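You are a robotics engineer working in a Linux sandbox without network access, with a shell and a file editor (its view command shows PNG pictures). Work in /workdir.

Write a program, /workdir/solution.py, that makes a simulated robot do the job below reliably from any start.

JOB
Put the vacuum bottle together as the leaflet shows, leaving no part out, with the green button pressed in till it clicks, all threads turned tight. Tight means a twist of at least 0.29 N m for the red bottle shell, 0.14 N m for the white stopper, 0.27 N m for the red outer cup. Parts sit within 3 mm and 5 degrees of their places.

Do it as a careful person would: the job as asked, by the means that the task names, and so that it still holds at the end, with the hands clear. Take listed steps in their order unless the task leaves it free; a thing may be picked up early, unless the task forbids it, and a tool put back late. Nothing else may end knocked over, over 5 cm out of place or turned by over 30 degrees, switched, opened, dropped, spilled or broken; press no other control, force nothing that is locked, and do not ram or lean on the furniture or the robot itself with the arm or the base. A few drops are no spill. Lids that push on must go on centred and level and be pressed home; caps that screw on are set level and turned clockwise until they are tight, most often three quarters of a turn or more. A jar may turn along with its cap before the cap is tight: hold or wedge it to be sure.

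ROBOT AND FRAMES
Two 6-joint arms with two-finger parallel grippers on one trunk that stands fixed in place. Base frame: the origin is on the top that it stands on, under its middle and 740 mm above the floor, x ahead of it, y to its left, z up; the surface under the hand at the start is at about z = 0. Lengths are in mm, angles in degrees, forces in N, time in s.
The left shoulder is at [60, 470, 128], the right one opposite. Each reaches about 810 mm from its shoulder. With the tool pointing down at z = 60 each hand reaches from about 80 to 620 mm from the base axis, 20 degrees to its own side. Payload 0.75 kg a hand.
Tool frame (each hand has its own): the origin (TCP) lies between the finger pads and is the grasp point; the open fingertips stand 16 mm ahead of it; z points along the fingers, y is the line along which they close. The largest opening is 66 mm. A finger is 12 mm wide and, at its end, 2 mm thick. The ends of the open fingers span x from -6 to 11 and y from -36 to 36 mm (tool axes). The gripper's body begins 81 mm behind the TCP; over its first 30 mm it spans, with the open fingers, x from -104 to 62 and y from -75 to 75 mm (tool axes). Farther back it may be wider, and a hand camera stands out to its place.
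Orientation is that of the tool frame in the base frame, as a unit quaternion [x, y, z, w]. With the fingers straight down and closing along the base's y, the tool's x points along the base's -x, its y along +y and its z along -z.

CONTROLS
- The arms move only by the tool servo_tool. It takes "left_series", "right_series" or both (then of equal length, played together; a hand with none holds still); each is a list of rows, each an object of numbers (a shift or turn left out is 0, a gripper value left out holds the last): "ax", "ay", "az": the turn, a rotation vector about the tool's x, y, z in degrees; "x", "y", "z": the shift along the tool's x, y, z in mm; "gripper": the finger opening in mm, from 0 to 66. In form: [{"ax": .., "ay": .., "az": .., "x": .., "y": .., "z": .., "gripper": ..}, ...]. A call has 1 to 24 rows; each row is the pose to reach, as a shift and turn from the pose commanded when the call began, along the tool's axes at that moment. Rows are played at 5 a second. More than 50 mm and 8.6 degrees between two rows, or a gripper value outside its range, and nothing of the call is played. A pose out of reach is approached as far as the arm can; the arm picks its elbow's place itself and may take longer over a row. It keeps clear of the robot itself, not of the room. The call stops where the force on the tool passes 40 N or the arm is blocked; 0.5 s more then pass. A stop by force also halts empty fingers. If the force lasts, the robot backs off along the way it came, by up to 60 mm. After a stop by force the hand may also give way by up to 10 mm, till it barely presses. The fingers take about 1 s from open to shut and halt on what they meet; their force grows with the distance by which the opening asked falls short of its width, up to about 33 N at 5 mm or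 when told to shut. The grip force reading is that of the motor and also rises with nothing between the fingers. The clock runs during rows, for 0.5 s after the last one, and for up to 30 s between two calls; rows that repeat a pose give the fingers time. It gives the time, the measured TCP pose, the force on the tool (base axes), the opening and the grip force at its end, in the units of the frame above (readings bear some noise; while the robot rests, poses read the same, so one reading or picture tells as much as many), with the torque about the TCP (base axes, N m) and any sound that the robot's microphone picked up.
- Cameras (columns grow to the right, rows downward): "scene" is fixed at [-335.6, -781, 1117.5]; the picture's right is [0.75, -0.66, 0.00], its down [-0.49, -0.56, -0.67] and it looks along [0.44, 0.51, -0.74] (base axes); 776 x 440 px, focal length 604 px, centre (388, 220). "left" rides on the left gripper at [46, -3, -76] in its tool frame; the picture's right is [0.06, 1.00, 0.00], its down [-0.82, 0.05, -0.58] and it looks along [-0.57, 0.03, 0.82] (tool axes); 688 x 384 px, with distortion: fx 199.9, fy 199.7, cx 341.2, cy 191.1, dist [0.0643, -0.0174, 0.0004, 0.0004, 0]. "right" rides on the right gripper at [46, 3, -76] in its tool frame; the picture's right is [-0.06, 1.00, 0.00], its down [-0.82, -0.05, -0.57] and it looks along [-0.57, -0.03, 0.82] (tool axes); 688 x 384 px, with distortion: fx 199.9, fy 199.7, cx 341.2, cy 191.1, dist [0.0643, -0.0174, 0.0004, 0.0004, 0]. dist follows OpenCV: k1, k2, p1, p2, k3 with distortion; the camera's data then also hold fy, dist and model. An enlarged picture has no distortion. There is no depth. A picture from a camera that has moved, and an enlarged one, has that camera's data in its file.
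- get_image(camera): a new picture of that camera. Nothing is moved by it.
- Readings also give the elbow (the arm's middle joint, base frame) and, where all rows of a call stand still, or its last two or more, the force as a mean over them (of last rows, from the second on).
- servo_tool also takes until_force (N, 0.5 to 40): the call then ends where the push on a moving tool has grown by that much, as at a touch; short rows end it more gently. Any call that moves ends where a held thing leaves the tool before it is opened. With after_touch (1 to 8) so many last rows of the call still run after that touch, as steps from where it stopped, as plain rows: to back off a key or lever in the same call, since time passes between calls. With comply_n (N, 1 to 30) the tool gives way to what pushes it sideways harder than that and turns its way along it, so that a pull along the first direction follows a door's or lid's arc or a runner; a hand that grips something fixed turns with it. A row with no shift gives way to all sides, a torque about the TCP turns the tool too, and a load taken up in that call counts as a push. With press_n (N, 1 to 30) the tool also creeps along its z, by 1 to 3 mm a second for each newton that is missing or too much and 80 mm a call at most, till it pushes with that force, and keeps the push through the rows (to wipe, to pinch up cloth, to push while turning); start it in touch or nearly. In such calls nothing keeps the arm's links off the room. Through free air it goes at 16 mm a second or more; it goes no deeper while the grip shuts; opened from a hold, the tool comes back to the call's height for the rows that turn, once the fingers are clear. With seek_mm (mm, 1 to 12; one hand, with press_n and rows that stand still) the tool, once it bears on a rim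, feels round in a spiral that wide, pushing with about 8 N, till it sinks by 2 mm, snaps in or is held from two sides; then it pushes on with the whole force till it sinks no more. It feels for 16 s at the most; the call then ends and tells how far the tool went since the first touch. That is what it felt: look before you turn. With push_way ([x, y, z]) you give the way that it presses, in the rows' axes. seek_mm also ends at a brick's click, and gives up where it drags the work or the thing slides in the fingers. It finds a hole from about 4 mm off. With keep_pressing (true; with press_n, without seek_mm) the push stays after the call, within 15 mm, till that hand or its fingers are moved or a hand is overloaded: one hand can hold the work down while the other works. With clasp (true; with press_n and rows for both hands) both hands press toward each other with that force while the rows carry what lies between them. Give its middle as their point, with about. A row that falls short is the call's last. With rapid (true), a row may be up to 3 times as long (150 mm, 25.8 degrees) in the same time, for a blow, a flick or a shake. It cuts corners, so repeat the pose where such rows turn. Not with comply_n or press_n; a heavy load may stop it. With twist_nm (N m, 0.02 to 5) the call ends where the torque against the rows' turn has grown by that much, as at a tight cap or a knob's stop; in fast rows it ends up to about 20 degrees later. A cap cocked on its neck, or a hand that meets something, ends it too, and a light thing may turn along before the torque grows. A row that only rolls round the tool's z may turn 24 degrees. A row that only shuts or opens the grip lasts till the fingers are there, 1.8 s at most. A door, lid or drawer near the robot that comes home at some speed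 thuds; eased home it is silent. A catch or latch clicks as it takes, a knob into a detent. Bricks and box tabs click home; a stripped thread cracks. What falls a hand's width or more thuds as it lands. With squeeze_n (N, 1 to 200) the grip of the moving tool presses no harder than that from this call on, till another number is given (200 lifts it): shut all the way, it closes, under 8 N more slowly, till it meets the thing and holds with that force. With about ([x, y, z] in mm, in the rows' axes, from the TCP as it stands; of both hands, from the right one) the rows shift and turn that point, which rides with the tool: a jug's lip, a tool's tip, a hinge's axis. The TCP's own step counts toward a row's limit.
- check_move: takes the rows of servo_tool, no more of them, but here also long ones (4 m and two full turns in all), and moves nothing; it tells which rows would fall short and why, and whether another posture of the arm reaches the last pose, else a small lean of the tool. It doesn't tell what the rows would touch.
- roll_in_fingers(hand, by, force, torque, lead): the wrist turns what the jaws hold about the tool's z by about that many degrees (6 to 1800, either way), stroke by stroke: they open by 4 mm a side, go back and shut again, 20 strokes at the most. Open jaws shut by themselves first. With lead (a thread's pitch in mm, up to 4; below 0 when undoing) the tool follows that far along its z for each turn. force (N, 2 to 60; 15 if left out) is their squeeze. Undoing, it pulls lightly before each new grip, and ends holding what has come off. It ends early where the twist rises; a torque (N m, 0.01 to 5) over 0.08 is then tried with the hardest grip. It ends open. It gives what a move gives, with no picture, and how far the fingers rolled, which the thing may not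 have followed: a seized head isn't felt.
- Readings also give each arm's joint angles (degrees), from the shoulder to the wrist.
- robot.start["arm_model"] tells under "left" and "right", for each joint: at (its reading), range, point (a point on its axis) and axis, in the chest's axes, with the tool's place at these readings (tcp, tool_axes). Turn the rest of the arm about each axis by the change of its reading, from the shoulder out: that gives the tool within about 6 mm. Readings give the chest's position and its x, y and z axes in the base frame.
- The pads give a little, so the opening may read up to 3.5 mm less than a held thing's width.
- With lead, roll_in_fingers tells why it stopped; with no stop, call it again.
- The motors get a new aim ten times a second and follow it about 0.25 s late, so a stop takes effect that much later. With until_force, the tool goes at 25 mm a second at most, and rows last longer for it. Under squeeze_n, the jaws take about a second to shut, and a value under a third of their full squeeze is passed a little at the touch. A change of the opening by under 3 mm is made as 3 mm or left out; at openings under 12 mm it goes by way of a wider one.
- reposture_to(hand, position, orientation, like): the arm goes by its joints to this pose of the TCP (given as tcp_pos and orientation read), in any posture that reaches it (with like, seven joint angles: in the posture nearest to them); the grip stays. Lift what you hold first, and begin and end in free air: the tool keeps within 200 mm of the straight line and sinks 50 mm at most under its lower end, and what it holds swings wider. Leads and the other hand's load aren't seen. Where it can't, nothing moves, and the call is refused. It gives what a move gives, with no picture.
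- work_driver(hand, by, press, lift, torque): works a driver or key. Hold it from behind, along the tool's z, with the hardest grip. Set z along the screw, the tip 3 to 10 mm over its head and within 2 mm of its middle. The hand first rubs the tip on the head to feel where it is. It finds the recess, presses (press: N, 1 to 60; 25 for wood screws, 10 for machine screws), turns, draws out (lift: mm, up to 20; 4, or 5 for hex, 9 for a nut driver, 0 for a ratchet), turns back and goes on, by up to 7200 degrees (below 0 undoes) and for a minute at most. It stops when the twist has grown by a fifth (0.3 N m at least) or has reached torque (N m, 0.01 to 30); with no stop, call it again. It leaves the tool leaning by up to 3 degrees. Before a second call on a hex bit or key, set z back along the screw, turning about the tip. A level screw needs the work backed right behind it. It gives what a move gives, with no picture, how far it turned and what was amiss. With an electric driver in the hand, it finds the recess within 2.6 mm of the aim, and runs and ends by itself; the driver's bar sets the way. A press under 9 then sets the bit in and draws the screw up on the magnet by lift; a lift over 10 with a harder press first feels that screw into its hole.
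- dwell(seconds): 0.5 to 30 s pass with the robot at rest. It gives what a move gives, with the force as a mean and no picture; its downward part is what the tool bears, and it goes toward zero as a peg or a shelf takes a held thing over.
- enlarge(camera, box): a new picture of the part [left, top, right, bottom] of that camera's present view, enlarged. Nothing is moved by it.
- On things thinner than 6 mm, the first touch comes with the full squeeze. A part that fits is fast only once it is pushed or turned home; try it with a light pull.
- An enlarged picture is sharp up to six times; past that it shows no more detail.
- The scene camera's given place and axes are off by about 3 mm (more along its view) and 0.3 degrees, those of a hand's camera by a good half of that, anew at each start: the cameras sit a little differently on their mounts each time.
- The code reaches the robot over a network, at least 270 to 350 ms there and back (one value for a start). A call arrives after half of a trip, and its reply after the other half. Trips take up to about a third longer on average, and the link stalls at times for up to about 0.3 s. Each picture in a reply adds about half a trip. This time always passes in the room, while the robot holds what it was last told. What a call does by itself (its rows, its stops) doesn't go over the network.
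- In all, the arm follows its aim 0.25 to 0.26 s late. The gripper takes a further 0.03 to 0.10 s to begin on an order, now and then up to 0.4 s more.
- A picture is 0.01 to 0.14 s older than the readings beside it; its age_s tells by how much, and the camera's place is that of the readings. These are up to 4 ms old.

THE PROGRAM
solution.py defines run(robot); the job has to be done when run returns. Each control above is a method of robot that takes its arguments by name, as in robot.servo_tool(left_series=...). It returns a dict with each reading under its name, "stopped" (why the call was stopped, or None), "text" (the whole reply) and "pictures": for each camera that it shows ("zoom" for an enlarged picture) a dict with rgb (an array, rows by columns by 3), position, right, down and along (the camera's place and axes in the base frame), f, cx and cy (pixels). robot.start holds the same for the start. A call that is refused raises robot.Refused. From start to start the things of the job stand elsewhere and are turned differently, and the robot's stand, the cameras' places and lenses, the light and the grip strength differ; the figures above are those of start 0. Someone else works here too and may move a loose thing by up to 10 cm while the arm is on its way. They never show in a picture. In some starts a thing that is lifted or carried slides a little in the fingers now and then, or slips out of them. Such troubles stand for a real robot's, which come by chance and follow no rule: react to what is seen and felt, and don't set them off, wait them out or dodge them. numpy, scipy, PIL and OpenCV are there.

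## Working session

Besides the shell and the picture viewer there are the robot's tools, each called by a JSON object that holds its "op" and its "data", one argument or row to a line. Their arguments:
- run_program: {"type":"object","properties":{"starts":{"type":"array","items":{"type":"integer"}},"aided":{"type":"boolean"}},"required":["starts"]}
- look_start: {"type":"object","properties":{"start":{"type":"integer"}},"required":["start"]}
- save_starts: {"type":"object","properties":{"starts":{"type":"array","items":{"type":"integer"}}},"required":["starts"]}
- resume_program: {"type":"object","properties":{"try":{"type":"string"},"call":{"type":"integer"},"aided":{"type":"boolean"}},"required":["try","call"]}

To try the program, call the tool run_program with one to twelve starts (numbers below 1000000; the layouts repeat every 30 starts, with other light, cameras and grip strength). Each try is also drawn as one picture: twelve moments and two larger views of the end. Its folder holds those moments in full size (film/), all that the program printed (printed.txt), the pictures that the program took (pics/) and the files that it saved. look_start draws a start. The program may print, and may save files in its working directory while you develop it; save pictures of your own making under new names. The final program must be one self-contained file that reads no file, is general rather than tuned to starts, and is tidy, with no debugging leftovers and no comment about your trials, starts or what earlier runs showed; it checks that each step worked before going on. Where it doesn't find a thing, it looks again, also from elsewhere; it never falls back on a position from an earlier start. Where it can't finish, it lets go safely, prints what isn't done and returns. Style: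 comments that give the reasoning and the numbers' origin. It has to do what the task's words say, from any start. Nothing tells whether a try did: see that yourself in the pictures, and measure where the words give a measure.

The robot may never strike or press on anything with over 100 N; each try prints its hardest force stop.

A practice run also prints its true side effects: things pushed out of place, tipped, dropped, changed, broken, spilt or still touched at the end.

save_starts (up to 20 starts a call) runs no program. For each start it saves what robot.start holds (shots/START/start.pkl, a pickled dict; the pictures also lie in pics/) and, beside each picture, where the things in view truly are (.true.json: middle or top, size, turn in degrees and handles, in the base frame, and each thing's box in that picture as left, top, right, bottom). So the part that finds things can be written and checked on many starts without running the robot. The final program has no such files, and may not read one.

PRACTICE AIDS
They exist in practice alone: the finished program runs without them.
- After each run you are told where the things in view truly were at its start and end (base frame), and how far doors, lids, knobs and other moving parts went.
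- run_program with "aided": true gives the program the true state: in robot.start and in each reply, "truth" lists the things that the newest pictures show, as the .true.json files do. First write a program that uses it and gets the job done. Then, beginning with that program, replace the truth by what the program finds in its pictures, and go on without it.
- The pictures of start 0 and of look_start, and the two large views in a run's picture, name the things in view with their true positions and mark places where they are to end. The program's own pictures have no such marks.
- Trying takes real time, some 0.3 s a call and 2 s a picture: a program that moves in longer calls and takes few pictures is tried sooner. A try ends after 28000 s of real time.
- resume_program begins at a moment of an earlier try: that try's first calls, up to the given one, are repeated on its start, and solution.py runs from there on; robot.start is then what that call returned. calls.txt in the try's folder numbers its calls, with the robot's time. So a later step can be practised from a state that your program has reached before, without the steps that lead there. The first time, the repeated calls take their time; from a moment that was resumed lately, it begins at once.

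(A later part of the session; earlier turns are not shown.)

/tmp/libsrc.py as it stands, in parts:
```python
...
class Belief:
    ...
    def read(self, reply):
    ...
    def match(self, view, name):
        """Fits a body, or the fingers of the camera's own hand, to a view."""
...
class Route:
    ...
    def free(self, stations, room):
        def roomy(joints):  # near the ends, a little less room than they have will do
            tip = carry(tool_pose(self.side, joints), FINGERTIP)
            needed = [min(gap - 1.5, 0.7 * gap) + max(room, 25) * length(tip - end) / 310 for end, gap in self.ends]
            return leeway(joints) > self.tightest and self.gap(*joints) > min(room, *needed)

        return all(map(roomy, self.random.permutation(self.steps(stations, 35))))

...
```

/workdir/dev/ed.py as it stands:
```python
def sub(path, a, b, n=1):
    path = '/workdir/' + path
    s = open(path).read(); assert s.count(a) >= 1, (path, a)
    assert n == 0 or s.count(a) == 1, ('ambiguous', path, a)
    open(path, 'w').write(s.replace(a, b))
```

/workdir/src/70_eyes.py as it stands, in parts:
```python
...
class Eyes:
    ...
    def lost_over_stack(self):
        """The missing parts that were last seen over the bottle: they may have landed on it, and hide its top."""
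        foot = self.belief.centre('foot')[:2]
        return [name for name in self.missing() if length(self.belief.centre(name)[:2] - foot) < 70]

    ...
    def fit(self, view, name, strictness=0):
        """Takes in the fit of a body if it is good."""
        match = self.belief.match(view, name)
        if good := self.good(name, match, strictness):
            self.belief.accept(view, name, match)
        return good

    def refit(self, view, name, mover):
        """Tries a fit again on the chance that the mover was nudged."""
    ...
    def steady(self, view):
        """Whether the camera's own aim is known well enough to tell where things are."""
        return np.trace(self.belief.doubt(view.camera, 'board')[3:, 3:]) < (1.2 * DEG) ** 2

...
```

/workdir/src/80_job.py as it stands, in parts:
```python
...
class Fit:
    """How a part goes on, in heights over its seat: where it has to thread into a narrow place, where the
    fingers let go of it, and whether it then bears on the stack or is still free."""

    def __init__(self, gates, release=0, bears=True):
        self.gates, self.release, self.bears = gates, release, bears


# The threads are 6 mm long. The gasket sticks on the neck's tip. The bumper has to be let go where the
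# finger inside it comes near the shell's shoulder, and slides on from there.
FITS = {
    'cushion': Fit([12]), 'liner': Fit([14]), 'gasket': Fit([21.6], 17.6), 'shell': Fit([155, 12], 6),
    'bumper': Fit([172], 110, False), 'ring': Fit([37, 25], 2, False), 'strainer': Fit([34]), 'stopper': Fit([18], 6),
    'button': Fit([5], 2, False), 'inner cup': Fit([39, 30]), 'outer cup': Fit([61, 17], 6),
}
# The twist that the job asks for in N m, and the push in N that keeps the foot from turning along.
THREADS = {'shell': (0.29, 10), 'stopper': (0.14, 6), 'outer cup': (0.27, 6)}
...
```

```bash
cd /workdir && cat src/70_eyes.py
```

```text
# ---------------------------------------------------------------------------------------------
# Looking.

class Eyes:
    NUDGED = spread((8, 8, 1), (2, 2, 12))
    SLID = spread(4, (5, 7, 5))  # about the finger pads

    def __init__(self, arms, belief):
        self.arms, self.belief = arms, belief
        self.lenses = {camera: View(camera + ' camera', picture)
                       for camera, picture in arms.robot.start['pictures'].items()}
        self.leads = {}  # by how much each part's way of resting has beaten another
        for lens in self.lenses.values():
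            lens.gain = white_balance(belief, lens)

    def picture(self, camera, points=None, magnify=6):
        """A picture without distortion that frames some points of the room, or the whole view."""
        lens = self.lenses[camera]
        middle, half = lens.size / 2, lens.size / 2
        if points is not None:
            pixels = np.clip(self.pixels(camera, points), 0, lens.size)
            half = half * np.clip(((np.ptp(pixels, axis=0) * 1.1 + 14) / lens.size).max(), 1 / magnify, 1)
            middle = np.clip((pixels.min(0) + pixels.max(0)) / 2, half, lens.size - half)
        frame = np.round(np.r_[middle - half, middle + half]).astype(int).tolist()
        picture = self.arms.call('enlarge', camera=camera, box=frame)['pictures']['zoom']
        if camera in SIDES:
            self.belief.read_camera(camera, picture)
        return View(lens.camera, picture, lens.gain)

    def pixels(self, camera, points):
        lens = self.lenses[camera]
        return lens.project(carry(inverse(self.belief.locate(lens.camera)), points))

    def close_up(self, camera, spot, reach):
        return self.picture(camera, spot + reach * np.r_[np.eye(3), -np.eye(3)])

    def skin(self, *names):
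        return skin_of([(PARTS[name], self.belief.locate(name)) for name in names])

    def missing(self):
        return [name for name in PARTS if not self.belief.bodies[name].known]

    def lost_over_stack(self):
        """The missing parts that were last seen over the bottle: they may have landed on it, and hide its top."""
        foot = self.belief.centre('foot')[:2]
        return [name for name in self.missing() if length(self.belief.centre(name)[:2] - foot) < 70]

    def find_board(self):
        """The board is the landmark by which all cameras are set right."""
        belief, view = self.belief, self.picture('scene')
        belief.put('board', shift(board_place(view, belief.locate(view.camera))), spread((8, 8, 0.3), (0.05, 0.05, 1)))
        if not self.fit(view, 'board'):
            belief.forget('board')
        return belief.knows('board')

    @staticmethod
    def good(name, match, strictness):
        """The liner's and the shell's edges show less well than the others'."""
        return (match.quality > (0.42 if name in TALL else 0.5) + 0.1 * strictness
                and match.share > 0.12 + 0.2 * strictness and match.surprise < 6)

    def fit(self, view, name, strictness=0):
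        """Takes in the fit of a body if it is good."""
        match = self.belief.match(view, name)
        if good := self.good(name, match, strictness):
            self.belief.accept(view, name, match)
        return good

    def refit(self, view, name, mover):
        """Tries a fit again on the chance that the mover was nudged."""
        belief, before = self.belief, self.belief.covariance.copy()
        belief.loosen(mover, self.NUDGED)
        if self.fit(view, name, 1):
            return True
        belief.covariance = before
        return False

    def fit_held(self, view, name):
        """A part that slides in the fingers mostly swings about their closing line. That is tried
        where it fits poorly, and believed if it fits clearly better. The cushion, squeezed oval, only seems to."""
        belief, body = self.belief, self.belief.bodies[name]
        pose, before, match = body.pose, belief.covariance, belief.match(view, name)
        quality = match.quality * (match.surprise < 6)
        options = [(quality + 0.17, pose, before)]
        for angle in range(-60, 61, 10) if quality < 0.45 and match.share > 0.3 and name != 'cushion' else ():
            body.pose, belief.covariance = turn(EY * angle * DEG, PAD) @ pose, before.copy()
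            lever = transfer(np.eye(3), carry(body.pose, body.pivot) - PAD)
            belief.loosen(name, lever @ self.SLID @ lever.T)
            match = belief.match(view, name)
            if self.good(name, match, 0.5):
                options.append((match.quality - abs(angle) / 1000, body.pose, belief.covariance))
        _, body.pose, belief.covariance = max(options, key=lambda option: option[0])
        log('SLID', name, np.array([o[0] for o in options])) if body.pose is not pose else 0
        return self.fit(view, name)

    def orient(self, view, side, margin):
        """Sets a hand's camera right by the whole scene at once, since single edges are easily mistaken while
        its aim is in doubt. A fit has to be better by a margin than what is believed. Returns whether one was."""
        belief, before, options = self.belief, self.belief.covariance, []
        for share in (0, 0.3, 0.5, 0.75, 1):
            belief.covariance = before.copy()
            belief.distrust(side, share)
            options.append((belief.match_scene(view), belief.covariance))
        match, covariance = max(options, key=lambda option: option[0].quality)
        better = match.quality >= max(0.5, options[0][0].quality + margin)
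        log('ORIENT', side, better, np.array([option[0].quality for option in options]))
        belief.covariance = covariance if better else before
        if better:  # it counts for little, as the things in it are fitted one by one afterward
            belief.fuse('board', view.camera, match.pose, match.information / 10, match.gradient / 10)
        return better

    def update(self, view, again=False):
        """Fits all that should show in a view, and forgets what is gone. Returns the names of what was seen."""
        belief, hands = self.belief, [side for side in SIDES if view.camera == side + ' camera']
        if hands and not self.steady(view):
            again = self.orient(view, hands[0], 0)
        sizes = {}  # in pixels
        for name in filter(belief.knows, PARTS):
            centre = carry(inverse(belief.locate(view.camera)), belief.centre(name))
            size = view.focal * PARTS[name].reach / length(centre)
            if view.contains(view.project(centre), -size):
                sizes[name] = size
        # What stands still sets the camera right, before what is held is fitted.
        names = sorted((name for name in sizes if not belief.holder(name)), key=sizes.get, reverse=True)
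        seen = [name for name in hands + ['board'] + names if self.fit(view, name)]
        for name in names:
            if name in seen or not belief.knows(name):
                continue
            share, tint = belief.tint(view, name)
            stack = belief.stack()
            mover = 'foot' if name in stack and not set(stack) & set(seen) else name
            if share > 0.3 and belief.bodies[mover].parent != 'foot' and self.refit(view, name, mover):
                seen.append(name)
            elif share > 0.5 and sizes[name] > 6 and not (name in stack and self.lost_over_stack()):
                if hands and not again and sizes[name] > 20:  # the camera's own aim may be what is wrong
                    again = True
                    if self.orient(view, hands[0], 0.07):
                        return self.update(view, again)
                if tint < -0.3 and self.steady(view):
                    log('GONE', name, mover, share, tint)
                    belief.forget(mover)
        return seen + [name for name in sizes if belief.holder(name) and self.fit_held(view, name)]

    def look(self, camera, points=None, magnify=6):
        self.view = self.picture(camera, points, magnify)
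        return self.update(self.view)

    def steady(self, view):
        """Whether the camera's own aim is known well enough to tell where things are."""
        return np.trace(self.belief.doubt(view.camera, 'board')[3:, 3:]) < (1.2 * DEG) ** 2

    def adopt(self, view, sighting, lead=0):
        log('FOUND', sighting.name, view.camera, sighting.score, sighting.merit)
        self.belief.put(sighting.name, sighting.guess, sighting.doubt)
        self.belief.accept(view, sighting.name, sighting.match)
        self.leads[sighting.name] = lead

    def search(self, view, names):
        """Looks for some of the missing parts; each find masks its pixels for the next round."""
        found = []
        while self.steady(view) and set(names) & set(self.missing()):
            sightings = Search(self.belief, view).best([name for name in self.missing() if name in names])
            for sighting in sightings:
                if sighting.name not in found:
                    self.adopt(view, sighting)
                    found.append(sighting.name)
            if not sightings:
                break
        return found

    def examine(self, camera, name):
        """Tries all the ways in which a loose part may rest against a close-up. Returns whether it was seen."""
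        belief, centre = self.belief, self.belief.centre(name)
        if not self.lenses[camera].contains(self.pixels(camera, centre)):
            return False
        view = self.close_up(camera, centre, PARTS[name].reach + 12)
        seen = name in self.update(view)
        if not belief.knows(name):
            return bool(self.search(view, [name]))
        if belief.bodies[name].parent is None and name != 'foot' and self.steady(view):
            search = Search(belief, view, [name])
            present = Sighting(search, name, belief.locate(name), spread(2, 3))
            for rival in search.on_table(name)[:1]:
                distance, angle = apart(name, belief.locate(name), rival.pose)
                lead = rival.merit - max(present.merit, 0)  # where two views disagree, the clearer one holds
                if not seen or (distance > 8 or angle > 20 * DEG) and lead > self.leads.get(name, 0):
                    self.adopt(view, rival, lead * seen)
                    return True
            if not seen and present.match.share > 0.8 and present.match.quality < 0.45:
                log('GONE after close-up', name, present.match.quality)
                belief.forget(name)
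        return seen

    def scan(self, camera, points=None):
        """Brings the belief up to date in a view, and closes in on each patch that might be a missing part."""
        view = self.picture(camera, points)
        self.update(view)
        for name in self.search(view, PARTS):
            if self.belief.knows(name):
                self.examine(camera, name)
        for name in self.missing() if self.steady(view) else ():
            for spot in itertools.islice(Search(self.belief, view).patches(name, PARTS[name].height / 2, 0.15), 2):
                if name in self.missing():
                    close = self.close_up(camera, spot, 1.3 * PARTS[name].reach + 25)
                    self.update(close)
                    self.search(close, [name])

    def survey(self):
        """Scans the table with the scene camera, in three overlapping tiles."""
        for middle in (0, -300, 300):
            corners = np.array(list(itertools.product((-260, 220), (middle - 190, middle + 190), [30])))
            self.scan('scene', carry(self.belief.locate('board'), corners))

    def seek_on_stack(self, camera, name, highest):
        """Looks whether a part that left the fingers came to rest on the stack, up to some height over its seat."""
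        belief, part = self.belief, PARTS[name]
        middle = carry(belief.locate('foot'), EZ * (part.seat + (highest + part.height) / 2))
        view = self.close_up(camera, middle, part.reach + highest / 2 + 15)
        self.update(view)
        if not belief.knows('foot'):
            return
        # Guided by the stack it sits true; askew, or cocked on the top, it has to fit clearly better to be believed.
        tight, loose = spread((0.7, 0.7, 5), (1.5, 1.5, 10)), spread((4, 4, 5), (9, 9, 10))
        guesses = [(shift(EZ * height), doubt, bonus) for height in np.arange(0, highest + 5, 10)
                   for doubt, bonus in ((tight, 0.08), (loose, 0))]
        guesses += [(shift(EZ * (highest - 3)) @ turn(axis * 28 * DEG, part.centre), loose, -0.03)
                    for axis in round_about(6)]
        bare = Edges(view, [(PARTS[n], belief.relative(n, view.camera)) for n in belief.stack()], []).pixels
        best = (0,)
        for (pose, doubt, bonus), heading in itertools.product(guesses, ALL_ROUND[::2] if name == 'ring' else [0]):
            pose = shift(EZ * part.seat) @ pose @ turn(EZ * heading)
            belief.put(name, pose, doubt, 'foot')
            match = belief.match(view, name)
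            if match.quality > 0.5 and match.share > 0.25 and match.surprise < 6:
                tint = belief.tint(view, name, match.pose)[1]
                height = (belief.relative(view.camera, 'foot') @ match.pose)[2, 3] - part.seat
                score = match.quality + 0.4 * tint + bonus
                # The shell's neck is much like the strainer: only edges that the bare stack lacks speak for a part.
                own = match.weights * (length(match.edges.pixels[:, None] - bare) > 3.5).all(1)
                if tint > 0.25 and height > -4 and match.support @ own > 0.5 * own.sum() and score > best[0]:
                    best = (score, pose, doubt)
        log('ON STACK?', name, best[0])
        if best[0]:
            belief.put(name, *best[1:], 'foot')
        if not (best[0] and self.fit(view, name)):
            belief.forget(name)
```

```bash
cd /workdir && sed -n 300,470p src/80_job.py
```

```text
        if belief.holder(name):  # the bottle was moved, and mostly it still shows from where the hand is
            eyes.scan(belief.holder(name))
            eyes.survey()
            if not eyes.missing():
                return
        self.park(*SIDES)
        eyes.survey()
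        scan_stack('scene')
        for side, yaw, shoulder, elbow, pitch in self.LOOKOUTS:
            if not eyes.missing():
                break
            log('LOOKOUT', side, yaw, eyes.missing())
            with contextlib.suppress(Setback):  # another lookout may do
                self.park(other(side))
                self.go(side, np.array([yaw, shoulder, elbow, 0, pitch, 0]) * DEG, FULL_OPENING)
                eyes.scan(side)
                scan_stack(side)
        if name in eyes.missing() and name in self.handled and belief.knows('foot'):
            self.view_from_aside(name)
        if not (belief.knows(name) and belief.knows('foot')):
            raise Setback('it was not found')

    def look_closely(self, name):
        """Has a hand look down on a part, from where its ends are best told apart."""
        belief, eyes = self.belief, self.eyes
        side = self.go_and_see(belief.centre(name) + 20 * EZ, (-15, 0), (-30, 15, 30))
        if side and belief.knows(name):
            eyes.leads[name] = 0
            eyes.examine(side, name)
        if side and eyes.missing():
            eyes.scan(side)
        if not (belief.knows(name) and belief.knows('foot')):
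            raise Setback('it is no longer where it was')

    # ----- bringing a part to its seat

    def seat_stations(self, name):
        release = FITS[name].release
        return self.planner.stations(name, GRIPS[name], shift(EZ * release) @ self.seat(name),
                                     self.entry(name) - release, letting_go=True)

    def best_stopover(self, name, arrival):
        """The place on the board from which a part is best taken on; arrival(place) is (cost, ...) of getting there."""
        planner, seat, best = self.planner, self.seat_stations(name), (np.inf, None, None)
        for rank, places in enumerate(planner.resting_places(name)):
            for place in places:
                way = arrival(place)
                if way[0] < best[0]:
                    take = planner.stations(name, GRIPS[name], place, 40)
                    onward = planner.cheapest(GRIPS[name], take, seat, angle_between(place[:3, 2], EZ))[0]
                    cost = way[0] + min(onward, 25 + 10 * rank)  # a further stopover may still help
                    if cost < best[0]:
                        best = (cost, place, way)
            if best[0] < 20:
                break
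        return best

    def plan(self, name):
        """How to pick a part up, if a hand can: (side, grasp, rise, whether that grasp will do at its seat)."""
        belief, planner = self.belief, self.planner
        belief.keep_above_floor(name)
        if name in REVERSIBLE and belief.locate(name)[2, 2] < 0:
            belief.bodies[name].pose = belief.bodies[name].pose @ turn(EX * np.pi, PARTS[name].centre)
        sideways, height, tilt = self.misfit(name)
        grip = self.grips[name] = ACROSS_GASKET if name == 'gasket' and tilt > 18 * DEG else GRIPS[name]
        rise = max(40, self.entry(name) - height) if sideways < 20 else 40
        take = planner.stations(name, grip, belief.locate(name), rise)
        cost, side, grasp = np.inf, None, None
        if grip is GRIPS[name] and name == self.due():
            cost, side, grasp = planner.cheapest(grip, take, self.seat_stations(name), tilt)
        log('PLAN', name, cost, side)
        if cost > 16:
            total, _, way = self.best_stopover(name, lambda place: planner.cheapest(
                grip, take, planner.stations(name, grip, place, 40, letting_go=True), tilt))
            log('STOPOVER', total, way and way[:2])
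            if cost >= total + 4:
                return way and (*way[1:], rise, False)
        return side, grasp, rise, True

    def in_the_way(self, name):
        """The loose part nearby, if any, that keeps the hands from a part."""
        belief = self.belief
        gaps = {n: clearance(self.eyes.skin(name), [(PARTS[n], belief.locate(n))])
                for n in PARTS if belief.knows(n) and n not in (name, *belief.stack())}
        neighbours = sorted((n for n in gaps if gaps[n] < Turned.MARGIN), key=gaps.get)
        try:
            for neighbour in neighbours:
                belief.bodies[neighbour].known = False
                if self.plan(name):
                    return neighbour
        finally:
            for neighbour in neighbours:
                belief.bodies[neighbour].known = True
        return None

    def fetch(self, name):
        """Picks a part up for its seat; where no grasp will do, it or what is in the way is set down elsewhere."""
        plan = self.belief.locate(name)[2, 2] > 0.85 and self.plan(name)
        if not plan:  # an odd pose may be an error of a look from afar
            self.look_closely(name)
            plan = self.plan(name)
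        if not plan:
            name = self.in_the_way(name)
            log('IN THE WAY', name)
            plan = name and self.plan(name)
        if not plan:
            raise Setback('no hand can get at it')
        side, grasp, rise, direct = plan
        self.handled[name], self.offers = len(self.arms.sounds), 0
        self.pick(name, side, grasp, rise)
        if not direct:
            self.stop_over(name)

    def stop_over(self, name):
        """Sets the held part down where another grasp, or the other hand, can take it."""
        side = self.belief.holder(name)
        base = inverse(self.belief.relative(name, side))
        cost, place, way = self.best_stopover(
            name, lambda place: self.planner.best_station(side, name, base, self.grips[name].width + 6, place, 40))
        log('SET DOWN', cost, place is not None and place[:3, 2:].T)
        if way is None:
            raise Setback('there is no place to set it down')
        self.set_down(name, side, place, way[1])

    def put_on(self, name):
        """Takes the held part to its seat and lets it go there. A grasp that has failed twice is given up."""
        belief, fit, side = self.belief, FITS[name], self.belief.holder(name)
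        self.offers += 1
        if self.offers % 3 == 0 or self.grips[name] is not GRIPS[name]:
            return self.stop_over(name)
        base = inverse(belief.relative(name, side))
        for release in fit.release + np.array([0, 1.5, 3]):  # a deep grip has to let go a little earlier
            cost, grasp = self.planner.best_station(side, name, base, GRIPS[name].width + 6,
                                                    shift(EZ * release) @ self.seat(name), self.entry(name) - release)
            if grasp is not None:
                break
        else:
            return self.stop_over(name)
        log('HOVER', name, cost, release)
        self.come_to(side, shift(EZ * self.entry(name)) @ self.seat(name) @ grasp)
        belief.loosen(name, spread(1, 1.5))
        belief.loosen('foot', spread((2, 2, 0), 0))
        if not (self.check_hold(name, side) or name in self.eyes.look('scene', self.eyes.skin(name, *self.done))):
            return self.stop_over(name)  # brought down blindly, it might knock the liner over
        for gate in fit.gates:
            self.thread_in(name, side, gate, max(gate - 8, release))
        self.sink(name, side, self.seat(name), release - 3 * fit.bears, 8 * fit.bears)
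        belief.loosen('foot', spread((1, 1, 0), 0))
        self.check_hold(name, side, self.eyes.skin(name), 3)
        log('DOWN?', name, np.array(self.misfit(name)) / [1, 1, DEG])
        if (np.array(self.misfit(name)) > (4, release + 4.5, 10 * DEG)).any():
            raise Setback('it does not go down to its seat')
        self.let_go(name, side, 'foot')
        if name == 'bumper':  # it slides on out of this hand's sight
            belief.forget(name)
        self.inspect(name, side, fit.release)

    def thread_in(self, name, side, gate, below):
        """Lowers the held part past a narrow place; where it catches, it is lifted and tried again a little aside.
        The tightest places leave 1 mm of play, so two rings of six tries cover an error of 4 mm."""
        if self.misfit(name)[1] > gate + 50:
            self.sink(name, side, self.seat(name), gate + 15, stride=20)
        for offset in np.r_[np.zeros((2, 3)), 1.7 * round_about(6), 3 * round_about(6, 30 * DEG)]:
            def target(height=gate + 5):
                return shift(offset + EZ * height) @ self.seat(name)

            log('PECK', name, gate, offset)
            self.eyes.look('scene', self.eyes.skin(name, *self.done))
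            self.hover(name, side, target)
            if self.sink(name, side, target(0), below, 4) < below + 3.5:
                return
```

```bash
cd /workdir && cat src/50_belief.py && cat dev/late_x1.py dev/build.py dev/resume.py
```

```text
# ---------------------------------------------------------------------------------------------
# What is believed about the room: one Kalman filter over the joints' errors and the bodies' poses.

def camera_pose(picture):
    u, _, v = np.linalg.svd(np.array([picture['right'], picture['down'], picture['along']]).T)
    pose = shift(picture['position'])
    pose[:3, :3] = u @ v
    return pose


class Body:
    def __init__(self, shape, pivot, index):
        self.shape, self.pivot = shape, pivot
        self.cells = slice(index, index + 6)  # its twist about the pivot, in the parent's axes
        self.parent = None  # a side for that hand, another body, or None for the room
        self.pose = np.eye(4)  # in the parent's frame
        self.known = False


class Belief:
    # A joint's true angle is its reading plus a lasting error of some degrees, plus a passing one
    # that changes with posture and load.
    LASTING = np.array([1.0, 1.8, 2.2, 2.5, 2.5, 2.5]) * DEG
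    PASSING = np.array([0.2, 0.3, 0.3, 0.35, 0.35, 0.35]) * DEG
    POSTURE_CHANGE = 40 * DEG  # over this much joint travel the passing error is a new one

    def __init__(self, start):
        self.errors = {side: slice(12 * i, 12 * i + 12) for i, side in enumerate(SIDES)}
        self.offsets = np.zeros(24)
        shapes = {'scene camera': None, 'left camera': None, 'right camera': None, 'board': BOARD, **PARTS}
        self.bodies = {name: Body(shape, getattr(shape, 'centre', np.zeros(3)), 24 + 6 * i)
                       for i, (name, shape) in enumerate(shapes.items())}
        self.covariance = np.zeros((24 + 6 * len(shapes),) * 2)
        self.covariance[:24, :24] = np.diag(np.tile(np.r_[self.LASTING, self.PASSING], 2) ** 2)
        self.joints, self.opening = {}, {}
        self.read(start)
        # The tolerances of the cameras' mounts are those that the robot's data give.
        self.put('scene camera', camera_pose(start['pictures']['scene']), spread(4, 0.35))
        self.mounts = {side: [] for side in SIDES}
        for side in SIDES:
            self.read_camera(side, start['pictures'][side])
            self.put(side + ' camera', self.mounts[side][0], spread(2, 0.2), side)

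    def read(self, reply):
        for side in SIDES:
            joints = np.delete(reply[side + '_joint angles'], 2) * READING_SIGN[side] * DEG
            # The angles come in tenths of a degree; the finer reading of the TCP sharpens them.
            tcp = np.array(reply[side + '_tcp_pos'])
            rows = joint_twists(side, joints, tcp)[:3]
            miss = tcp - tool_pose(side, joints)[:3, 3]
            self.note_joints(side, joints + rows.T @ np.linalg.solve(rows @ rows.T + 1e4 * np.eye(3), miss))
            self.opening[side] = reply[side + '_width']

    def read_camera(self, side, picture):
        """A hand's picture tells the arm's readings at its moment, given the mean mount so far."""
        mounts = self.mounts[side]
        mounts.append(inverse(tool_pose(side, self.joints[side])) @ camera_pose(picture))
        mount = twisted(mounts[0], np.median([twist_between(mounts[0], m) for m in mounts], 0), np.zeros(3))
        tool = camera_pose(picture) @ inverse(mount)
        miss = twist_between(tool_pose(side, self.joints[side]), tool)
        rows = joint_twists(side, self.joints[side], tool[:3, 3]) * np.repeat([1, 200], 3)[:, None]
        change = np.linalg.solve(rows.T @ rows + 400 * np.eye(6), rows.T @ (miss * np.repeat([1, 200], 3)))
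        self.note_joints(side, self.joints[side] + change)

    def note_joints(self, side, joints):
        travel = length(joints - self.joints.get(side, joints))
        if travel > 0.3 * DEG:
            self.unsettle(side, np.exp(-(travel + 1.5 * DEG) / self.POSTURE_CHANGE))
        self.joints[side] = joints

    def unsettle(self, side, kept):
        """Lets the passing error of an arm fade to the share kept, and a new one take its place."""
        cells = np.arange(6) + self.errors[side].start + 6
        self.offsets[cells] *= kept
        self.covariance[cells] *= kept
        self.covariance[:, cells] *= kept
        self.covariance[cells, cells] += (1 - kept ** 2) * self.PASSING ** 2

    def distrust(self, side, share):
        """Doubts the lasting error of an arm anew, by a share of what it was doubted at the start."""
        cells = np.arange(6) + self.errors[side].start
        self.covariance[cells, cells] += (share * self.LASTING) ** 2

    def joint_error(self, side):
        return self.offsets[self.errors[side]].reshape(2, 6).sum(0)

    def true_joints(self, side):
        return self.joints[side] + self.joint_error(side)

    def knows(self, name):
        return name not in self.bodies or self.bodies[name].known and self.knows(self.bodies[name].parent)

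    def holder(self, name):
        return self.bodies[name].parent if self.bodies[name].parent in SIDES else None

    def held(self, side):
        return next((name for name in PARTS if self.holder(name) == side), None)

    def stack(self):
        return [name for name in PARTS if name == 'foot' or self.bodies[name].parent == 'foot']

    def locate(self, name):
        if name is None:
            return np.eye(4)
        if name in SIDES:
            return tool_pose(name, self.true_joints(name))
        return self.locate(self.bodies[name].parent) @ self.bodies[name].pose

    def relative(self, name, frame):
        return inverse(self.locate(frame)) @ self.locate(name)

    def centre(self, name):
        return carry(self.locate(name), self.bodies[name].pivot)

    def sensitivity(self, name):
        """The twist of a frame about the room's origin for each entry of the state."""
        rows = np.zeros((6, len(self.covariance)))
        if name in SIDES:
            rows[:, self.errors[name]] = np.tile(joint_twists(name, self.true_joints(name)), 2)
        elif name is not None:
            body = self.bodies[name]
            rows = self.sensitivity(body.parent)
            rows[:, body.cells] = np.linalg.inv(transfer(self.locate(body.parent)[:3, :3], self.centre(name)))
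        return rows

    def pivot(self, name):
        return FINGERTIP if name in SIDES else self.bodies[name].pivot

    def relative_sensitivity(self, name, frame):
        """The same for a body's twist about its pivot, against another frame and in that one's axes."""
        to_frame = transfer(self.locate(frame)[:3, :3], carry(self.locate(name), self.pivot(name)))
        return to_frame @ (self.sensitivity(name) - self.sensitivity(frame))

    def doubt(self, name, frame):
        rows = self.relative_sensitivity(name, frame)
        return rows @ self.covariance @ rows.T

    def put(self, name, pose, doubt, parent=None):
        """Sets a body's pose in its parent's frame, regardless of what was believed before."""
        body = self.bodies[name]
        body.pose, body.parent, body.known = pose, parent, True
        self.covariance[body.cells] = self.covariance[:, body.cells] = 0
        self.loosen(name, doubt)

    def forget(self, name):
        """Its last place is kept as a hint."""
        body = self.bodies[name]
        body.pose, body.parent, body.known = self.locate(name), None, False

    def loosen(self, name, doubt):
        cells = self.bodies[name].cells
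        self.covariance[cells, cells] += doubt

    def attach(self, name, parent):
        """From now on the body moves with another parent."""
        body = self.bodies[name]
        change = np.eye(len(self.covariance))
        change[body.cells] = self.relative_sensitivity(name, parent)
        self.covariance = change @ self.covariance @ change.T
        body.pose, body.parent = self.relative(name, parent), parent

    def fuse(self, name, frame, pose, information, gradient=np.zeros(6)):
        """Takes in a measured pose of a body in a frame; a few rounds deal with large turns."""
        total = np.zeros(len(self.covariance))
        for _ in range(3):
            rows = self.relative_sensitivity(name, frame)
            miss = twist_between(self.relative(name, frame), pose, self.pivot(name))
            gain = self.covariance @ rows.T @ np.linalg.inv(np.eye(6) + information @ rows @ self.covariance @ rows.T)
            step = gain @ (gradient + information @ (miss + rows @ total)) - total
            total += step
            self.offsets += step[:24]
            for body in self.bodies.values():
                body.pose = twisted(body.pose, step[body.cells], body.pivot)
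        self.covariance -= gain @ information @ rows @ self.covariance
        self.covariance = (self.covariance + self.covariance.T) / 2

    def assume(self, name, frame, pose, doubt):
        """Takes in what contact tells about a body's pose in a frame."""
        self.fuse(name, frame, pose, np.linalg.inv(doubt))

    def keep_above_floor(self, name):
        """One camera tells distance badly, but no part can be sunk into the board or the table."""
        for _ in range(3):
            pose = self.relative(name, 'board')
            points = carry(pose, PARTS[name].skin)
            inside = (BOARD_HALF - abs(points[:, :2])).min(1)
            depths = BOARD_TOP * (inside > BOARD_TOP - points[:, 2]) - points[:, 2]
            if depths.max() > 0.7:
                row = np.r_[EZ, np.cross(points[depths.argmax()] - carry(pose, self.pivot(name)), EZ)]
                self.fuse(name, 'board', shift(EZ * depths.max()) @ pose, np.outer(row, row) / 0.5 ** 2)

    def robot_pieces(self, side):
        return ([(PEDESTAL, shift(SHOULDER[side]))]
                + arm_pieces(side, self.true_joints(side), self.opening[side]))

    def body_pieces(self, without=()):
        return [(body.shape, self.locate(name)) for name, body in self.bodies.items()
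                if body.shape and self.knows(name) and name not in without]

    def screens(self, camera, without=()):
        """All that may hide something from a camera, in its frame."""
        pieces = self.body_pieces(['board', *without]) + [(MAST, np.eye(4))]
        if self.knows('board') and 'board' not in without:
            pieces.append((NESTS, self.locate('board')))
        for side in SIDES:
            arm = self.robot_pieces(side)
            if camera == side + ' camera':  # its own housing is behind it
                arm = arm[:-3] if side in without else arm[:-3] + arm[-2:]
            pieces += arm
        into = inverse(self.locate(camera))
        return [(shape, into @ pose) for shape, pose in pieces]

    def match(self, view, name):
        """Fits a body, or the fingers of the camera's own hand, to a view."""
        if name in SIDES:
            def pieces(pose):
                return hand_pieces(pose, self.opening[name])[1:]
        else:
            def pieces(pose):
                return [(self.bodies[name].shape, pose)]
        guess, doubt = self.relative(name, view.camera), self.doubt(name, view.camera)
        match = Match(view, pieces, self.pivot(name), guess, doubt, self.screens(view.camera, [name]))
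        match.surprise = 0
        if match.quality:  # by how many standard deviations the fit differs from the belief
            pull = match.gradient + match.information @ twist_between(guess, match.pose, self.pivot(name))
            step = np.linalg.solve(np.eye(6) + doubt @ match.information, doubt @ pull)
            match.surprise = np.sqrt(abs(step @ np.linalg.solve(doubt + 1e-12 * np.eye(6), step)))
        return match

    def match_scene(self, view):
        """Fits the board with all that stands on it, as if that were one body."""
        held, back = [name for name in PARTS if self.holder(name)], inverse(self.locate('board'))
        standing = [(shape, back @ pose) for shape, pose in self.body_pieces(held)]
        screens = self.screens(view.camera, ['board'] + [name for name in PARTS if name not in held])
        return Match(view, lambda board: [(shape, board @ pose) for shape, pose in standing], self.pivot('board'),
                     self.relative('board', view.camera), self.doubt('board', view.camera), screens)

    def tint(self, view, name, pose=None):
        """The share of a part that a view should show, and the evidence of its colour there."""
        points, _ = silhouette(view, PARTS[name], self.relative(name, view.camera) if pose is None else pose)
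        seen = view.contains(view.project(points)) & unhidden(points, self.screens(view.camera, [name]))
        evidence = view.evidence(PARTS[name].colour, view.project(points[seen]))
        return seen.sum() / max(len(seen), 1), evidence.sum() / (len(evidence) + 3)

    def accept(self, view, name, match):
        self.fuse(name, view.camera, match.pose, match.information, match.gradient)
STOP_AT = 'strainer'
def experiment(job):
    if isinstance(job.handled, set): job.handled = dict.fromkeys(job.handled, 0); job.efforts = dict.fromkeys(PARTS, 0)
    job.parking = {side: job.planner.aside(side) for side in SIDES}
    old = Job.advance
    def advance(self, name):
        if name == STOP_AT: raise KeyboardInterrupt
        return old(self, name)
    Job.advance = advance
    try: job.assemble()
    except KeyboardInterrupt: pass
    print(job.done)
"""build.py [final | extra files...]: joins src/*.py (and the dev hooks) into solution.py"""
import sys, glob
parts = [open(f).read().strip('\n') for f in sorted(glob.glob('/workdir/src/*.py'))]
if sys.argv[1:] != ['final']:
    parts += [open(f).read() for f in sys.argv[1:] if 'late' not in f] + [open('/workdir/dev/hooks.py').read()] + [open(f).read() for f in sys.argv[1:] if 'late' in f]
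if sys.argv[1:] == ['final']:
    parts = ['\n'.join(l for l in p.split('\n') if not l.lstrip().startswith('log(')) for p in parts]
text = '\n\n\n'.join(parts) + '\n'
compile(text, 'solution.py', 'exec')
open('/workdir/solution.py', 'w').write(text)
print(text.count('\n'), 'lines')
"""resume.py RUN TAG: writes /tmp/late_resume.py with that checkpoint"""
import sys,glob,zlib,base64,pickle
n,_,s=sys.argv[1].partition('_');d=sorted(glob.glob(f'/workdir/runs/{int(n):03d}_start{s or "*"}'))[0]
raw=open(f'{d}/ck_{sys.argv[2]}.pkl','rb').read()
open('/tmp/late_resume.py','w').write('RESUME = %r\n'%base64.b64encode(zlib.compress(raw)).decode())
print(d,'call',pickle.loads(raw)['calls'])
```

```bash
cd /workdir && cat dev/absent.py; dev/S 47_2030 | head -70
```

```text
import glob,re,sys,collections,numpy as np
Q=collections.defaultdict(list)
for d in sorted(glob.glob('/workdir/runs/04[3-7]_*')):
    seen=set()
    for l in open(d+'/log.txt'):
        if m:=re.search(r'\[(\d+) .*LOOK (\w+)',l): cam=m[2]; n=m[1]; seen=set()
        elif m:=re.search(r'([+-]) (liner|shell) +q(\S+) vis(\S+) n(\d+).*err\[\s*(\S+)\s+(\S+)\s+(\S+?)\s*\] tilt (\S+)/(\d+)',l):
            if m[2] in seen: continue
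            seen.add(m[2]); e=np.linalg.norm([float(m[i]) for i in (6,7,8)])
            if float(m[4])>0.5 and int(m[5])>120:
                k='there' if e<14 and abs(float(m[9])-float(m[10]))<5 else 'gone' if e>60 else None
                if k: Q[m[2],cam=='scene',k].append((float(m[3]),d[14:],n))
for k,v in sorted(Q.items()):
    v.sort(); q=[x[0] for x in v]; print(k,len(v),np.percentile(q,[0,1,5,50,95,100]).round(2), v[:4] if k[2]=='there' else '')
[1 0s] STEP cushion 1 
[7 13s] FOUND outer cup scene camera 1.17 66.58
[7 13s] FOUND foot scene camera 1.13 155.92
[7 13s] FOUND cushion scene camera 1.22 94.04
[7 13s] FOUND shell scene camera 0.96 90.65
[7 13s] FOUND ring scene camera 1.10 85.82
[7 13s] FOUND liner scene camera 0.96 80.35
[7 13s] FOUND inner cup scene camera 1.12 45.81
[7 13s] FOUND stopper scene camera 1.13 62.06
[7 13s] FOUND bumper scene camera 0.93 105.44
[7 13s] FOUND strainer scene camera 0.98 42.62
[7 13s] FOUND gasket scene camera 0.87 55.64
[19 13s] FOUND button scene camera 0.93 33.78
[24 13s] PLAN cushion 0.40 left
[27 46s] ORIENT left True [0.63 0.63 0.64 0.63 0.64]
[33 56s] GRIP cushion 54.60 8.80
[35 58s] HOVER cushion 0.29 0.00
[38 65s] PECK cushion 12 [0. 0. 0.]
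[50 82s] DOWN? cushion [ 0.5 -1.69 2.85]
[56 94s] ON SEAT? cushion 0.77 -0.01 0.08
[56 94s] SEATED? cushion [ 0.77 -0.01 0.08]
[56 94s] STEP liner 1 
[59 94s] PLAN liner 1.15 right
[62 103s] ORIENT right True [0.68 0.68 0.68 0.67 0.67]
[70 116s] GRIP liner 32.40 30.70
[72 118s] HOVER liner 0.07 0.00
[75 124s] PECK liner 14 [0. 0. 0.]
[93 148s] DOWN? liner [0.5 0.13 0.49]
[100 162s] ON SEAT? liner 0.40 1.15 0.71
[100 162s] SEATED? liner [0.4 1.15 0.71]
[100 162s] STEP gasket 1 
[103 162s] PLAN gasket 1.33 left
[114 184s] GRIP gasket 2.40 30.90
[116 186s] HOVER gasket 0.07 17.60
[119 193s] PECK gasket 21.60 [0. 0. 0.]
[132 211s] SLID gasket [0.61 0.78 0.79 0.77]
[132 211s] DOWN? gasket [ 0.92 16.13 6.3 ]
[136 218s] ORIENT left False [0.46 0.46 0.44 0.31 0.29]
[138 223s] GO AND SEE 0.07 left
[142 228s] ON STACK? gasket 0
[142 228s] SETBACK gasket it is not seen on the bottle
[144 236s] STEP gasket 2 
[152 236s] ON STACK? gasket 0
[152 236s] LOOKOUT right 30 ['gasket']
[155 248s] ON STACK? gasket 0
[155 248s] LOOKOUT right 0 ['gasket']
[158 252s] ON STACK? gasket 0
[158 252s] LOOKOUT right 60 ['gasket']
[163 257s] ON STACK? gasket 0
[163 257s] LOOKOUT right 25 ['gasket']
[166 264s] ON STACK? gasket 0
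[166 264s] LOOKOUT right 75 ['gasket']
[171 268s] ON STACK? gasket 0
[171 268s] LOOKOUT right -15 ['gasket']
[174 276s] ON STACK? gasket 0
[174 276s] LOOKOUT left -40 ['gasket']
[178 281s] ON STACK? gasket 0
[178 281s] LOOKOUT left -10 ['gasket']
[181 285s] ON STACK? gasket 0
[181 285s] LOOKOUT left -65 ['gasket']
[186 290s] ON STACK? gasket 0
[186 290s] LOOKOUT left -35 ['gasket']
[188 296s] FOUND gasket left camera 0.73 23.27
[189 296s] ORIENT left False [0.35 0.34 0.35 0.36 0.36]
[189 296s] GONE after close-up gasket 0.26
[191 296s] LOOKOUT left -80 ['gasket']
[193 305s] ORIENT left False [0.71 0.71 0.72 0.72 0.72]
[195 305s] GO AND SEE 0.07 left
[198 314s] ORIENT left False [0.7 0.7 0.7 0.7 0.7]
[199 314s] ORIENT left False [0.63 0.63 0.63 0.57 0.53]
```

```bash
cd /workdir && grep -n "lost_over_stack" src/*.py; sed -n 268,302p src/80_job.py; V=2 dev/L 47_2030 136 152 | grep -E "LOOK|liner|GONE" | cut -c1-220 | head -50
```

```text
src/70_eyes.py:43:    def lost_over_stack(self):
src/70_eyes.py:134:            elif share > 0.5 and sizes[name] > 6 and not (name in stack and self.lost_over_stack()):
src/80_job.py:295:            if belief.knows('foot') and name in self.handled and name in eyes.lost_over_stack():
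        """How far above its seat a part is well clear of the stack."""
        return max(PARTS[n].seat + PARTS[n].height for n in self.done) - PARTS[name].seat + 20

    def on_seat(self, name):
        """Whether a part lies where the fingers are meant to leave it, or lower."""
        if self.belief.bodies[name].parent != 'foot':
            return False
        sideways, height, tilt = self.misfit(name)
        log('ON SEAT?', name, sideways, height, tilt / DEG)
        return sideways < 5 and height < FITS[name].release + 4.5 and tilt < (15 if name == 'gasket' else 7) * DEG

    # ----- finding

    def begin(self):
        if not self.eyes.find_board():
            for side in SIDES:
                self.arms.travel(side, [np.r_[0, FOLDED[0][:2], 0, FOLDED[0][2], 0] * DEG])
            if not self.eyes.find_board():
                raise Setback('the board was not found')
        self.parking = {side: self.planner.aside(side) for side in SIDES}
        log('PARKING', [q / DEG for q in self.parking.values()])

    def find_all(self, name):
        """Brings the belief up to date before a part is fetched; what the scene camera misses, the hands look for."""
        belief, eyes = self.belief, self.eyes

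        def scan_stack(camera):
            if belief.knows('foot') and name in self.handled and name in eyes.lost_over_stack():
                eyes.seek_on_stack(camera, name, self.entry(name) - 20)
                if belief.knows(name):
                    self.view_from_aside(name)

        if belief.holder(name):  # the bottle was moved, and mostly it still shows from where the hand is
            eyes.scan(belief.holder(name))
            eyes.survey()
[136 218s] LOOK left camera f414
[136 218s]       - liner      q0.22 vis0.80 n390 sur1.6 jump [-1.2  1.6  1.9] [ 0.   0.3 -0. ] err[ 14.9 -13.9 -38.7] tilt 0.3/7
[136 218s]       - liner      q0.20 vis0.77 n382 sur1.6 jump [ 6.8 -1.2 -5.3] [ 1.8 -0.8 -0.1] err[ 14.9 -13.9 -38.7] tilt 0.3/7
[138 223s] LOOK scene camera f2281
[138 223s]       - liner      q0.14 vis0.79 n445 sur2.2 jump [-1.7  3.6 -2.5] [-0.1  0.6  0.9] err[  59.4 -435.   -50.7] tilt 0.3/14
[141 228s] LOOK left camera f190
[141 228s]       - liner      q0.23 vis0.88 n160 sur1.0 jump [-0.1  0.6  0.3] [ 0.1 -0.  -0. ] err[  69.1 -427.3   18.3] tilt 0.3/0
[141 228s]       - liner      q0.21 vis0.97 n157 sur4.8 jump [-2.9  6.1 38.7] [ 3.1 -7.1  4.2] err[  69.1 -427.3   18.3] tilt 0.3/0
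[142 228s] LOOK left camera f682
[142 228s]       - liner      q0.14 vis0.68 n357 sur0.6 jump [-0.2  0.1 -0.5] [-0.2  0.9 -0.1] err[  69.4 -427.5   18.3] tilt 0.3/0
[142 228s]       - liner      q0.17 vis0.80 n426 sur3.0 jump [ 1.3  5.3 23.6] [ 1.   0.8 -0.7] err[  69.4 -427.5   18.3] tilt 0.3/0
[145 236s] LOOK scene camera f893
[145 236s]       - liner      q0.22 vis0.96 n210 sur0.1 jump [-0. -0.  0.] [0.  0.2 0.3] err[  69.4 -427.4   18.3] tilt 0.3/0
[146 236s] LOOK scene camera f3360
[147 236s] LOOK scene camera f3399
[148 236s] LOOK scene camera f812
[148 236s]       - liner      q0.17 vis0.97 n195 sur0.2 jump [-0.1 -0.  -0. ] [ 0.  -0.2 -0.4] err[  69.5 -427.5   18.3] tilt 0.3/0
[149 236s] LOOK scene camera f1118
[149 236s]       - liner      q0.17 vis0.96 n268 sur0.1 jump [ 0.1 -0.   0. ] [ 0.  -0.3 -0.5] err[  69.5 -427.5   18.3] tilt 0.3/0
[150 236s] LOOK scene camera f3373
[151 236s] LOOK scene camera f3360
[152 236s] LOOK scene camera f3360
[152 236s]       - liner      q0.07 vis0.84 n469 sur0.1 jump [ 0. -0. -0.] [-0.  -0.  -0.1] err[  69.5 -427.5   18.3] tilt 0.3/0
[152 236s]       - liner      q0.12 vis0.88 n494 sur3.8 jump [-13.  -20.2  13.4] [-3.3  1.5  6.2] err[  69.5 -427.5   18.3] tilt 0.3/0
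[152 236s] LOOKOUT right 30 ['gasket']
```

```bash
cd /workdir && cat > /tmp/e.py <<'EOF'
exec(open('/workdir/dev/ed.py').read())
sub('src/70_eyes.py', """            elif share > 0.5 and sizes[name] > 6 and not (name in stack and self.lost_over_stack()):
""", """            elif share > 0.5 and sizes[name] > 6 and not covered:
""")
sub('src/70_eyes.py', """            if share > 0.3 and belief.bodies[mover].parent != 'foot' and self.refit(view, name, mover):
""", """            covered = name in stack and set(self.lost_over_stack()) - {'gasket'}  # that is too thin to hide anything
            if share > 0.3 and belief.bodies[mover].parent != 'foot' and self.refit(view, name, mover):
""")
sub('src/70_eyes.py', """                if tint < -0.3 and self.steady(view):
""", """                # The liner is grey like much else, so that its edges have to tell; they fit by 0.37 at the least.
                edgeless = mover == 'liner' and sizes[name] > 30 and belief.match(view, name).quality < 0.25
                if (tint < -0.3 or edgeless) and self.steady(view):
""")
sub('src/80_job.py', '''    fingers let go of it, and whether it then bears on the stack or is still free."""

    def __init__(self, gates, release=0, bears=True):
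        self.gates, self.release, self.bears = gates, release, bears


# The threads are 6 mm long. The gasket sticks on the neck's tip. The bumper has to be let go where the
# finger inside it comes near the shell's shoulder, and slides on from there.
FITS = {
    'cushion': Fit([12]), 'liner': Fit([14]), 'gasket': Fit([21.6], 17.6), 'shell': Fit([155, 12], 6),
    'bumper': Fit([172], 110, False), 'ring': Fit([37, 25], 2, False), 'strainer': Fit([34]), 'stopper': Fit([18], 6),
    'button': Fit([5], 2, False), 'inner cup': Fit([39, 30]), 'outer cup': Fit([61, 17], 6),
}
''', '''    fingers let go of it, and with how many N it is first pushed onto the stack, unless it is then still free."""

    def __init__(self, gates, release=0, push=8):
        self.gates, self.release, self.push = gates, release, push


# The threads are 6 mm long. The gasket sticks on the neck's tip; a firm push would wedge the finger inside it.
# The bumper has to be let go where the finger inside it comes near the shell's shoulder, and slides on from there.
FITS = {
    'cushion': Fit([12]), 'liner': Fit([14]), 'gasket': Fit([21.6], 17.6, 4), 'shell': Fit([155, 12], 6),
    'bumper': Fit([172], 110, 0), 'ring': Fit([37, 25], 2, 0), 'strainer': Fit([34]), 'stopper': Fit([18], 6),
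    'button': Fit([5], 2, 0), 'inner cup': Fit([39, 30]), 'outer cup': Fit([61, 17], 6),
}
''')
sub('src/80_job.py', "release - 3 * fit.bears, 8 * fit.bears)", "release - 3 * bool(fit.push), fit.push)")
EOF
python3 /tmp/e.py; grep -n "bears\b" src/*.py dev/*.py | head; V=1 dev/L 47_2030 119 136 | cut -c1-200
```

```text
src/80_job.py:162:        builds up, until it is at a height over it or bears on something. Returns its height."""
src/80_job.py:201:        """Pushes the hand straight down from a pose, harder whenever it sticks, until it bears with the most
[119 193s] HOLD gasket True 2.10 [0.77 0.7 ]
[119 193s] PECK gasket 21.60 [0. 0. 0.]
[120 193s] MISS [  0.76  -3.24 -14.6 ] [-0.02  0.08  0.  ] sd [0.68 0.63 0.36]
[121 196s]   . servo l 4 tcp [291.4  56.2 199.7] lag [-0.32 -0.29 -0.37  0.09 -0.07  0.02] F [0.5, 0.0, 1.0] M [0.05, 0.06, -0.05] w 2.10 31.50  
[122 197s]   . servo l 2 tcp [292.2  55.3 203.7] lag [-0.01 -1.41 -0.88 -0.1   0.13 -0.  ] F [0.7, -1.8, -1.3] M [-0.01, -0.04, 0.01] w 2.10 31.00  
[123 199s]   . servo l 2 tcp [291.3  56.6 199. ] lag [-0.04 -0.49 -0.76 -0.22 -0.13  0.36] F [-1.8, 2.0, -0.4] M [-0.01, -0.04, 0.05] w 2.10 31.60  
[124 200s]   . servo l 2 tcp [291.9  55.9 201.2] lag [-0.03 -1.63 -0.9  -0.3  -0.18  0.27] F [0.7, -1.2, -1.5] M [-0.07, -0.01, 0.03] w 2.10 31.00  
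[125 200s] HOLD gasket True 2.10 [0.78 0.68]
[125 200s] MISS [-0.61 -0.48 -0.36] [ 0.47 -0.13  0.  ] sd [0.59 0.58 0.47]
[126 203s]   . servo l 6 tcp [292.   54.  194.4] lag [-0.29 -0.4  -0.01  0.17 -0.3  -0.11] F [0.6, -0.2, 1.6] M [0.02, 0.03, -0.05] w 2.10 31.20  
[126 203s] SINK gasket to 18.96 F 0 got [ 0.27 -0.9  19.57]
[127 204s]   . servo l 4 tcp [292.4  53.9 193.2] lag [-0.07 -0.99 -0.13  0.15 -0.03 -0.37] F [2.3, -2.9, 3.5] M [0.09, 0.05, -0.01] w 2.10 30.60  
[127 204s] SINK gasket to 17.60 F 0 got [ 0.75 -1.05 18.5 ]
[128 206s]   . servo l 5 tcp [292.9  53.5 193. ] lag [-0.04 -0.86  0.14 -0.14 -0.14  0.02] F [2.0, -2.4, 4.6] M [0.06, 0.04, 0.01] w 2.10 31.10  
[128 206s] SINK gasket to 14.60 F 0 got [ 1.34 -1.58 18.33]
[129 208s]   . servo l 5 tcp [292.1  54.4 190.7] lag [ 0.    0.21  0.37 -0.17  0.4   0.04] F [0.8, -1.0, 7.4] M [-0.11, -0.03, -0.02] w 2.10 30.90  
[129 208s] SINK gasket to 14.60 F 4 got [ 0.47 -0.47 16.02]
[130 210s]   . servo l 4 tcp [291.5  54.2 190.7] lag [ 0.02  0.22  0.35 -0.12  0.39  0.11] F [0.9, -1.9, 8.5] M [0.04, -0.09, 0.03] w 2.10 31.00  
[130 210s] SINK gasket to 14.60 F 4 got [-0.17 -0.69 15.95]
[131 211s]   . servo l 4 tcp [291.2  54.3 187.6] lag [ 0.03  0.35  0.84  0.04  0.46 -0.15] F [-0.1, -0.7, 9.8] M [0.01, -0.2, -0.01] w 2.10 31.20  
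[131 211s] SINK gasket to 14.60 F 8 got [-0.51 -0.48 12.84]
[132 211s] SLID gasket [0.61 0.78 0.79 0.77]
[132 211s] HOLD gasket True 2.10 [0.7  0.74]
[132 211s] DOWN? gasket [ 0.92 16.13  6.3 ]
[133 214s]   . servo l 2 tcp [291.3  54.5 188.2] lag [-0.   -0.98 -0.82 -0.36 -0.21  0.01] F [0.6, 0.5, -1.1] M [0.09, -0.14, 0.02] w 2.10 30.90  
[134 216s]   . servo l 5 tcp [290.1  52.8 189.3] lag [ 0.1  -0.98 -0.66  0.04 -0.14  0.01] F [1.8, -2.4, -1.1] M [0.07, 0.08, -0.02] w 14.40 0.30  
[135 218s]   . servo l 5 tcp [279.8  72.6 228.1] lag [ 0.27 -1.8  -0.97 -0.13 -0.47  0.02] F [-0.5, 0.2, -3.1] M [-0.05, 0.02, 0.02] w 14.40 0.10  
[136 218s] ORIENT left False [0.46 0.46 0.44 0.31 0.29]
```

```bash
cd /workdir && sed -i "s/^STOP_AT = .*/STOP_AT = 'shell'/" dev/late_x1.py && python3 dev/resume.py 47_2030 gasket1 && python3 dev/build.py /tmp/late_resume.py dev/late_x1.py
```

```text
/workdir/runs/047_start2030 call 100
2651 lines
```

{"op": "resume_program", "data": {
  "try": "047_start2030",
  "call": 100,
  "aided": true
}}

```text
start 2030: the program ran to its end; ended at 262 s after 63 calls; force stops 0; side effects: none; picture: runs/048_start2030/film.png
truly, at the start (base frame, mm): orange cushion middle [209.0, 183.0, 20.0], turned 168.0 degrees; bottle liner middle [318.0, -110.0, 81.0], turned -90.0 degrees; white gasket middle [193.0, -189.0, 14.0], turned -23.0 degrees; grey bumper ring middle [462.0, -208.0, 23.0], turned -2.0 degrees; yellow carrying ring middle [337.0, 387.0, 12.0], turned -36.0 degrees; tea strainer middle [432.0, 49.0, 30.0], turned -85.0 degrees; cream inner cup middle [354.0, 164.0, 30.0], turned -64.0 degrees; red bottle shell middle [454.0, 183.0, 51.0], turned 143.0 degrees; white stopper middle [170.0, 329.0,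 20.0], turned -46.0 degrees; green pouring button middle [296.0, -383.0, 15.0], turned -96.0 degrees; red outer cup middle [452.0, -346.0, 41.0], turned 125.0 degrees; bottle foot middle [308.0, 60.0, 18.0], turned -90.0 degrees; bottle work board middle [363.0, 60.0, 10.0], turned -90.0 degrees; leaflet middle [661.0, 8.0, 133.0], turned -91.0 degrees
truly, at the end (base frame, mm): orange cushion middle [308.0, 61.0, 28.0], turned 82.0 degrees; bottle liner middle [308.0, 61.0, 98.0], turned -82.0 degrees; white gasket middle [307.0, 61.0, 155.0], turned 13.0 degrees; grey bumper ring middle [462.0, -208.0, 23.0], turned -2.0 degrees; yellow carrying ring middle [337.0, 387.0, 12.0], turned -36.0 degrees; tea strainer middle [432.0, 49.0, 30.0], turned -85.0 degrees; cream inner cup middle [354.0, 164.0, 30.0], turned -64.0 degrees; red bottle shell middle [454.0, 183.0, 51.0], turned 143.0 degrees; white stopper middle [170.0, 329.0, 20.0], turned -46.0 degrees; green pouring button middle [296.0, -383.0, 15.0], turned -96.0 degrees; red outer cup middle [452.0, -346.0, 41.0], turned 125.0 degrees; yellow teacloth middle [307.0, -504.0, 26.0], its own corners [[310.0, -473.0, 1.0], [400.0, -546.0, 1.0], [336.0, -447.0, 1.0], [192.0, -516.0, 1.0]], 17% lying open
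['foot', 'cushion', 'liner', 'gasket']
```

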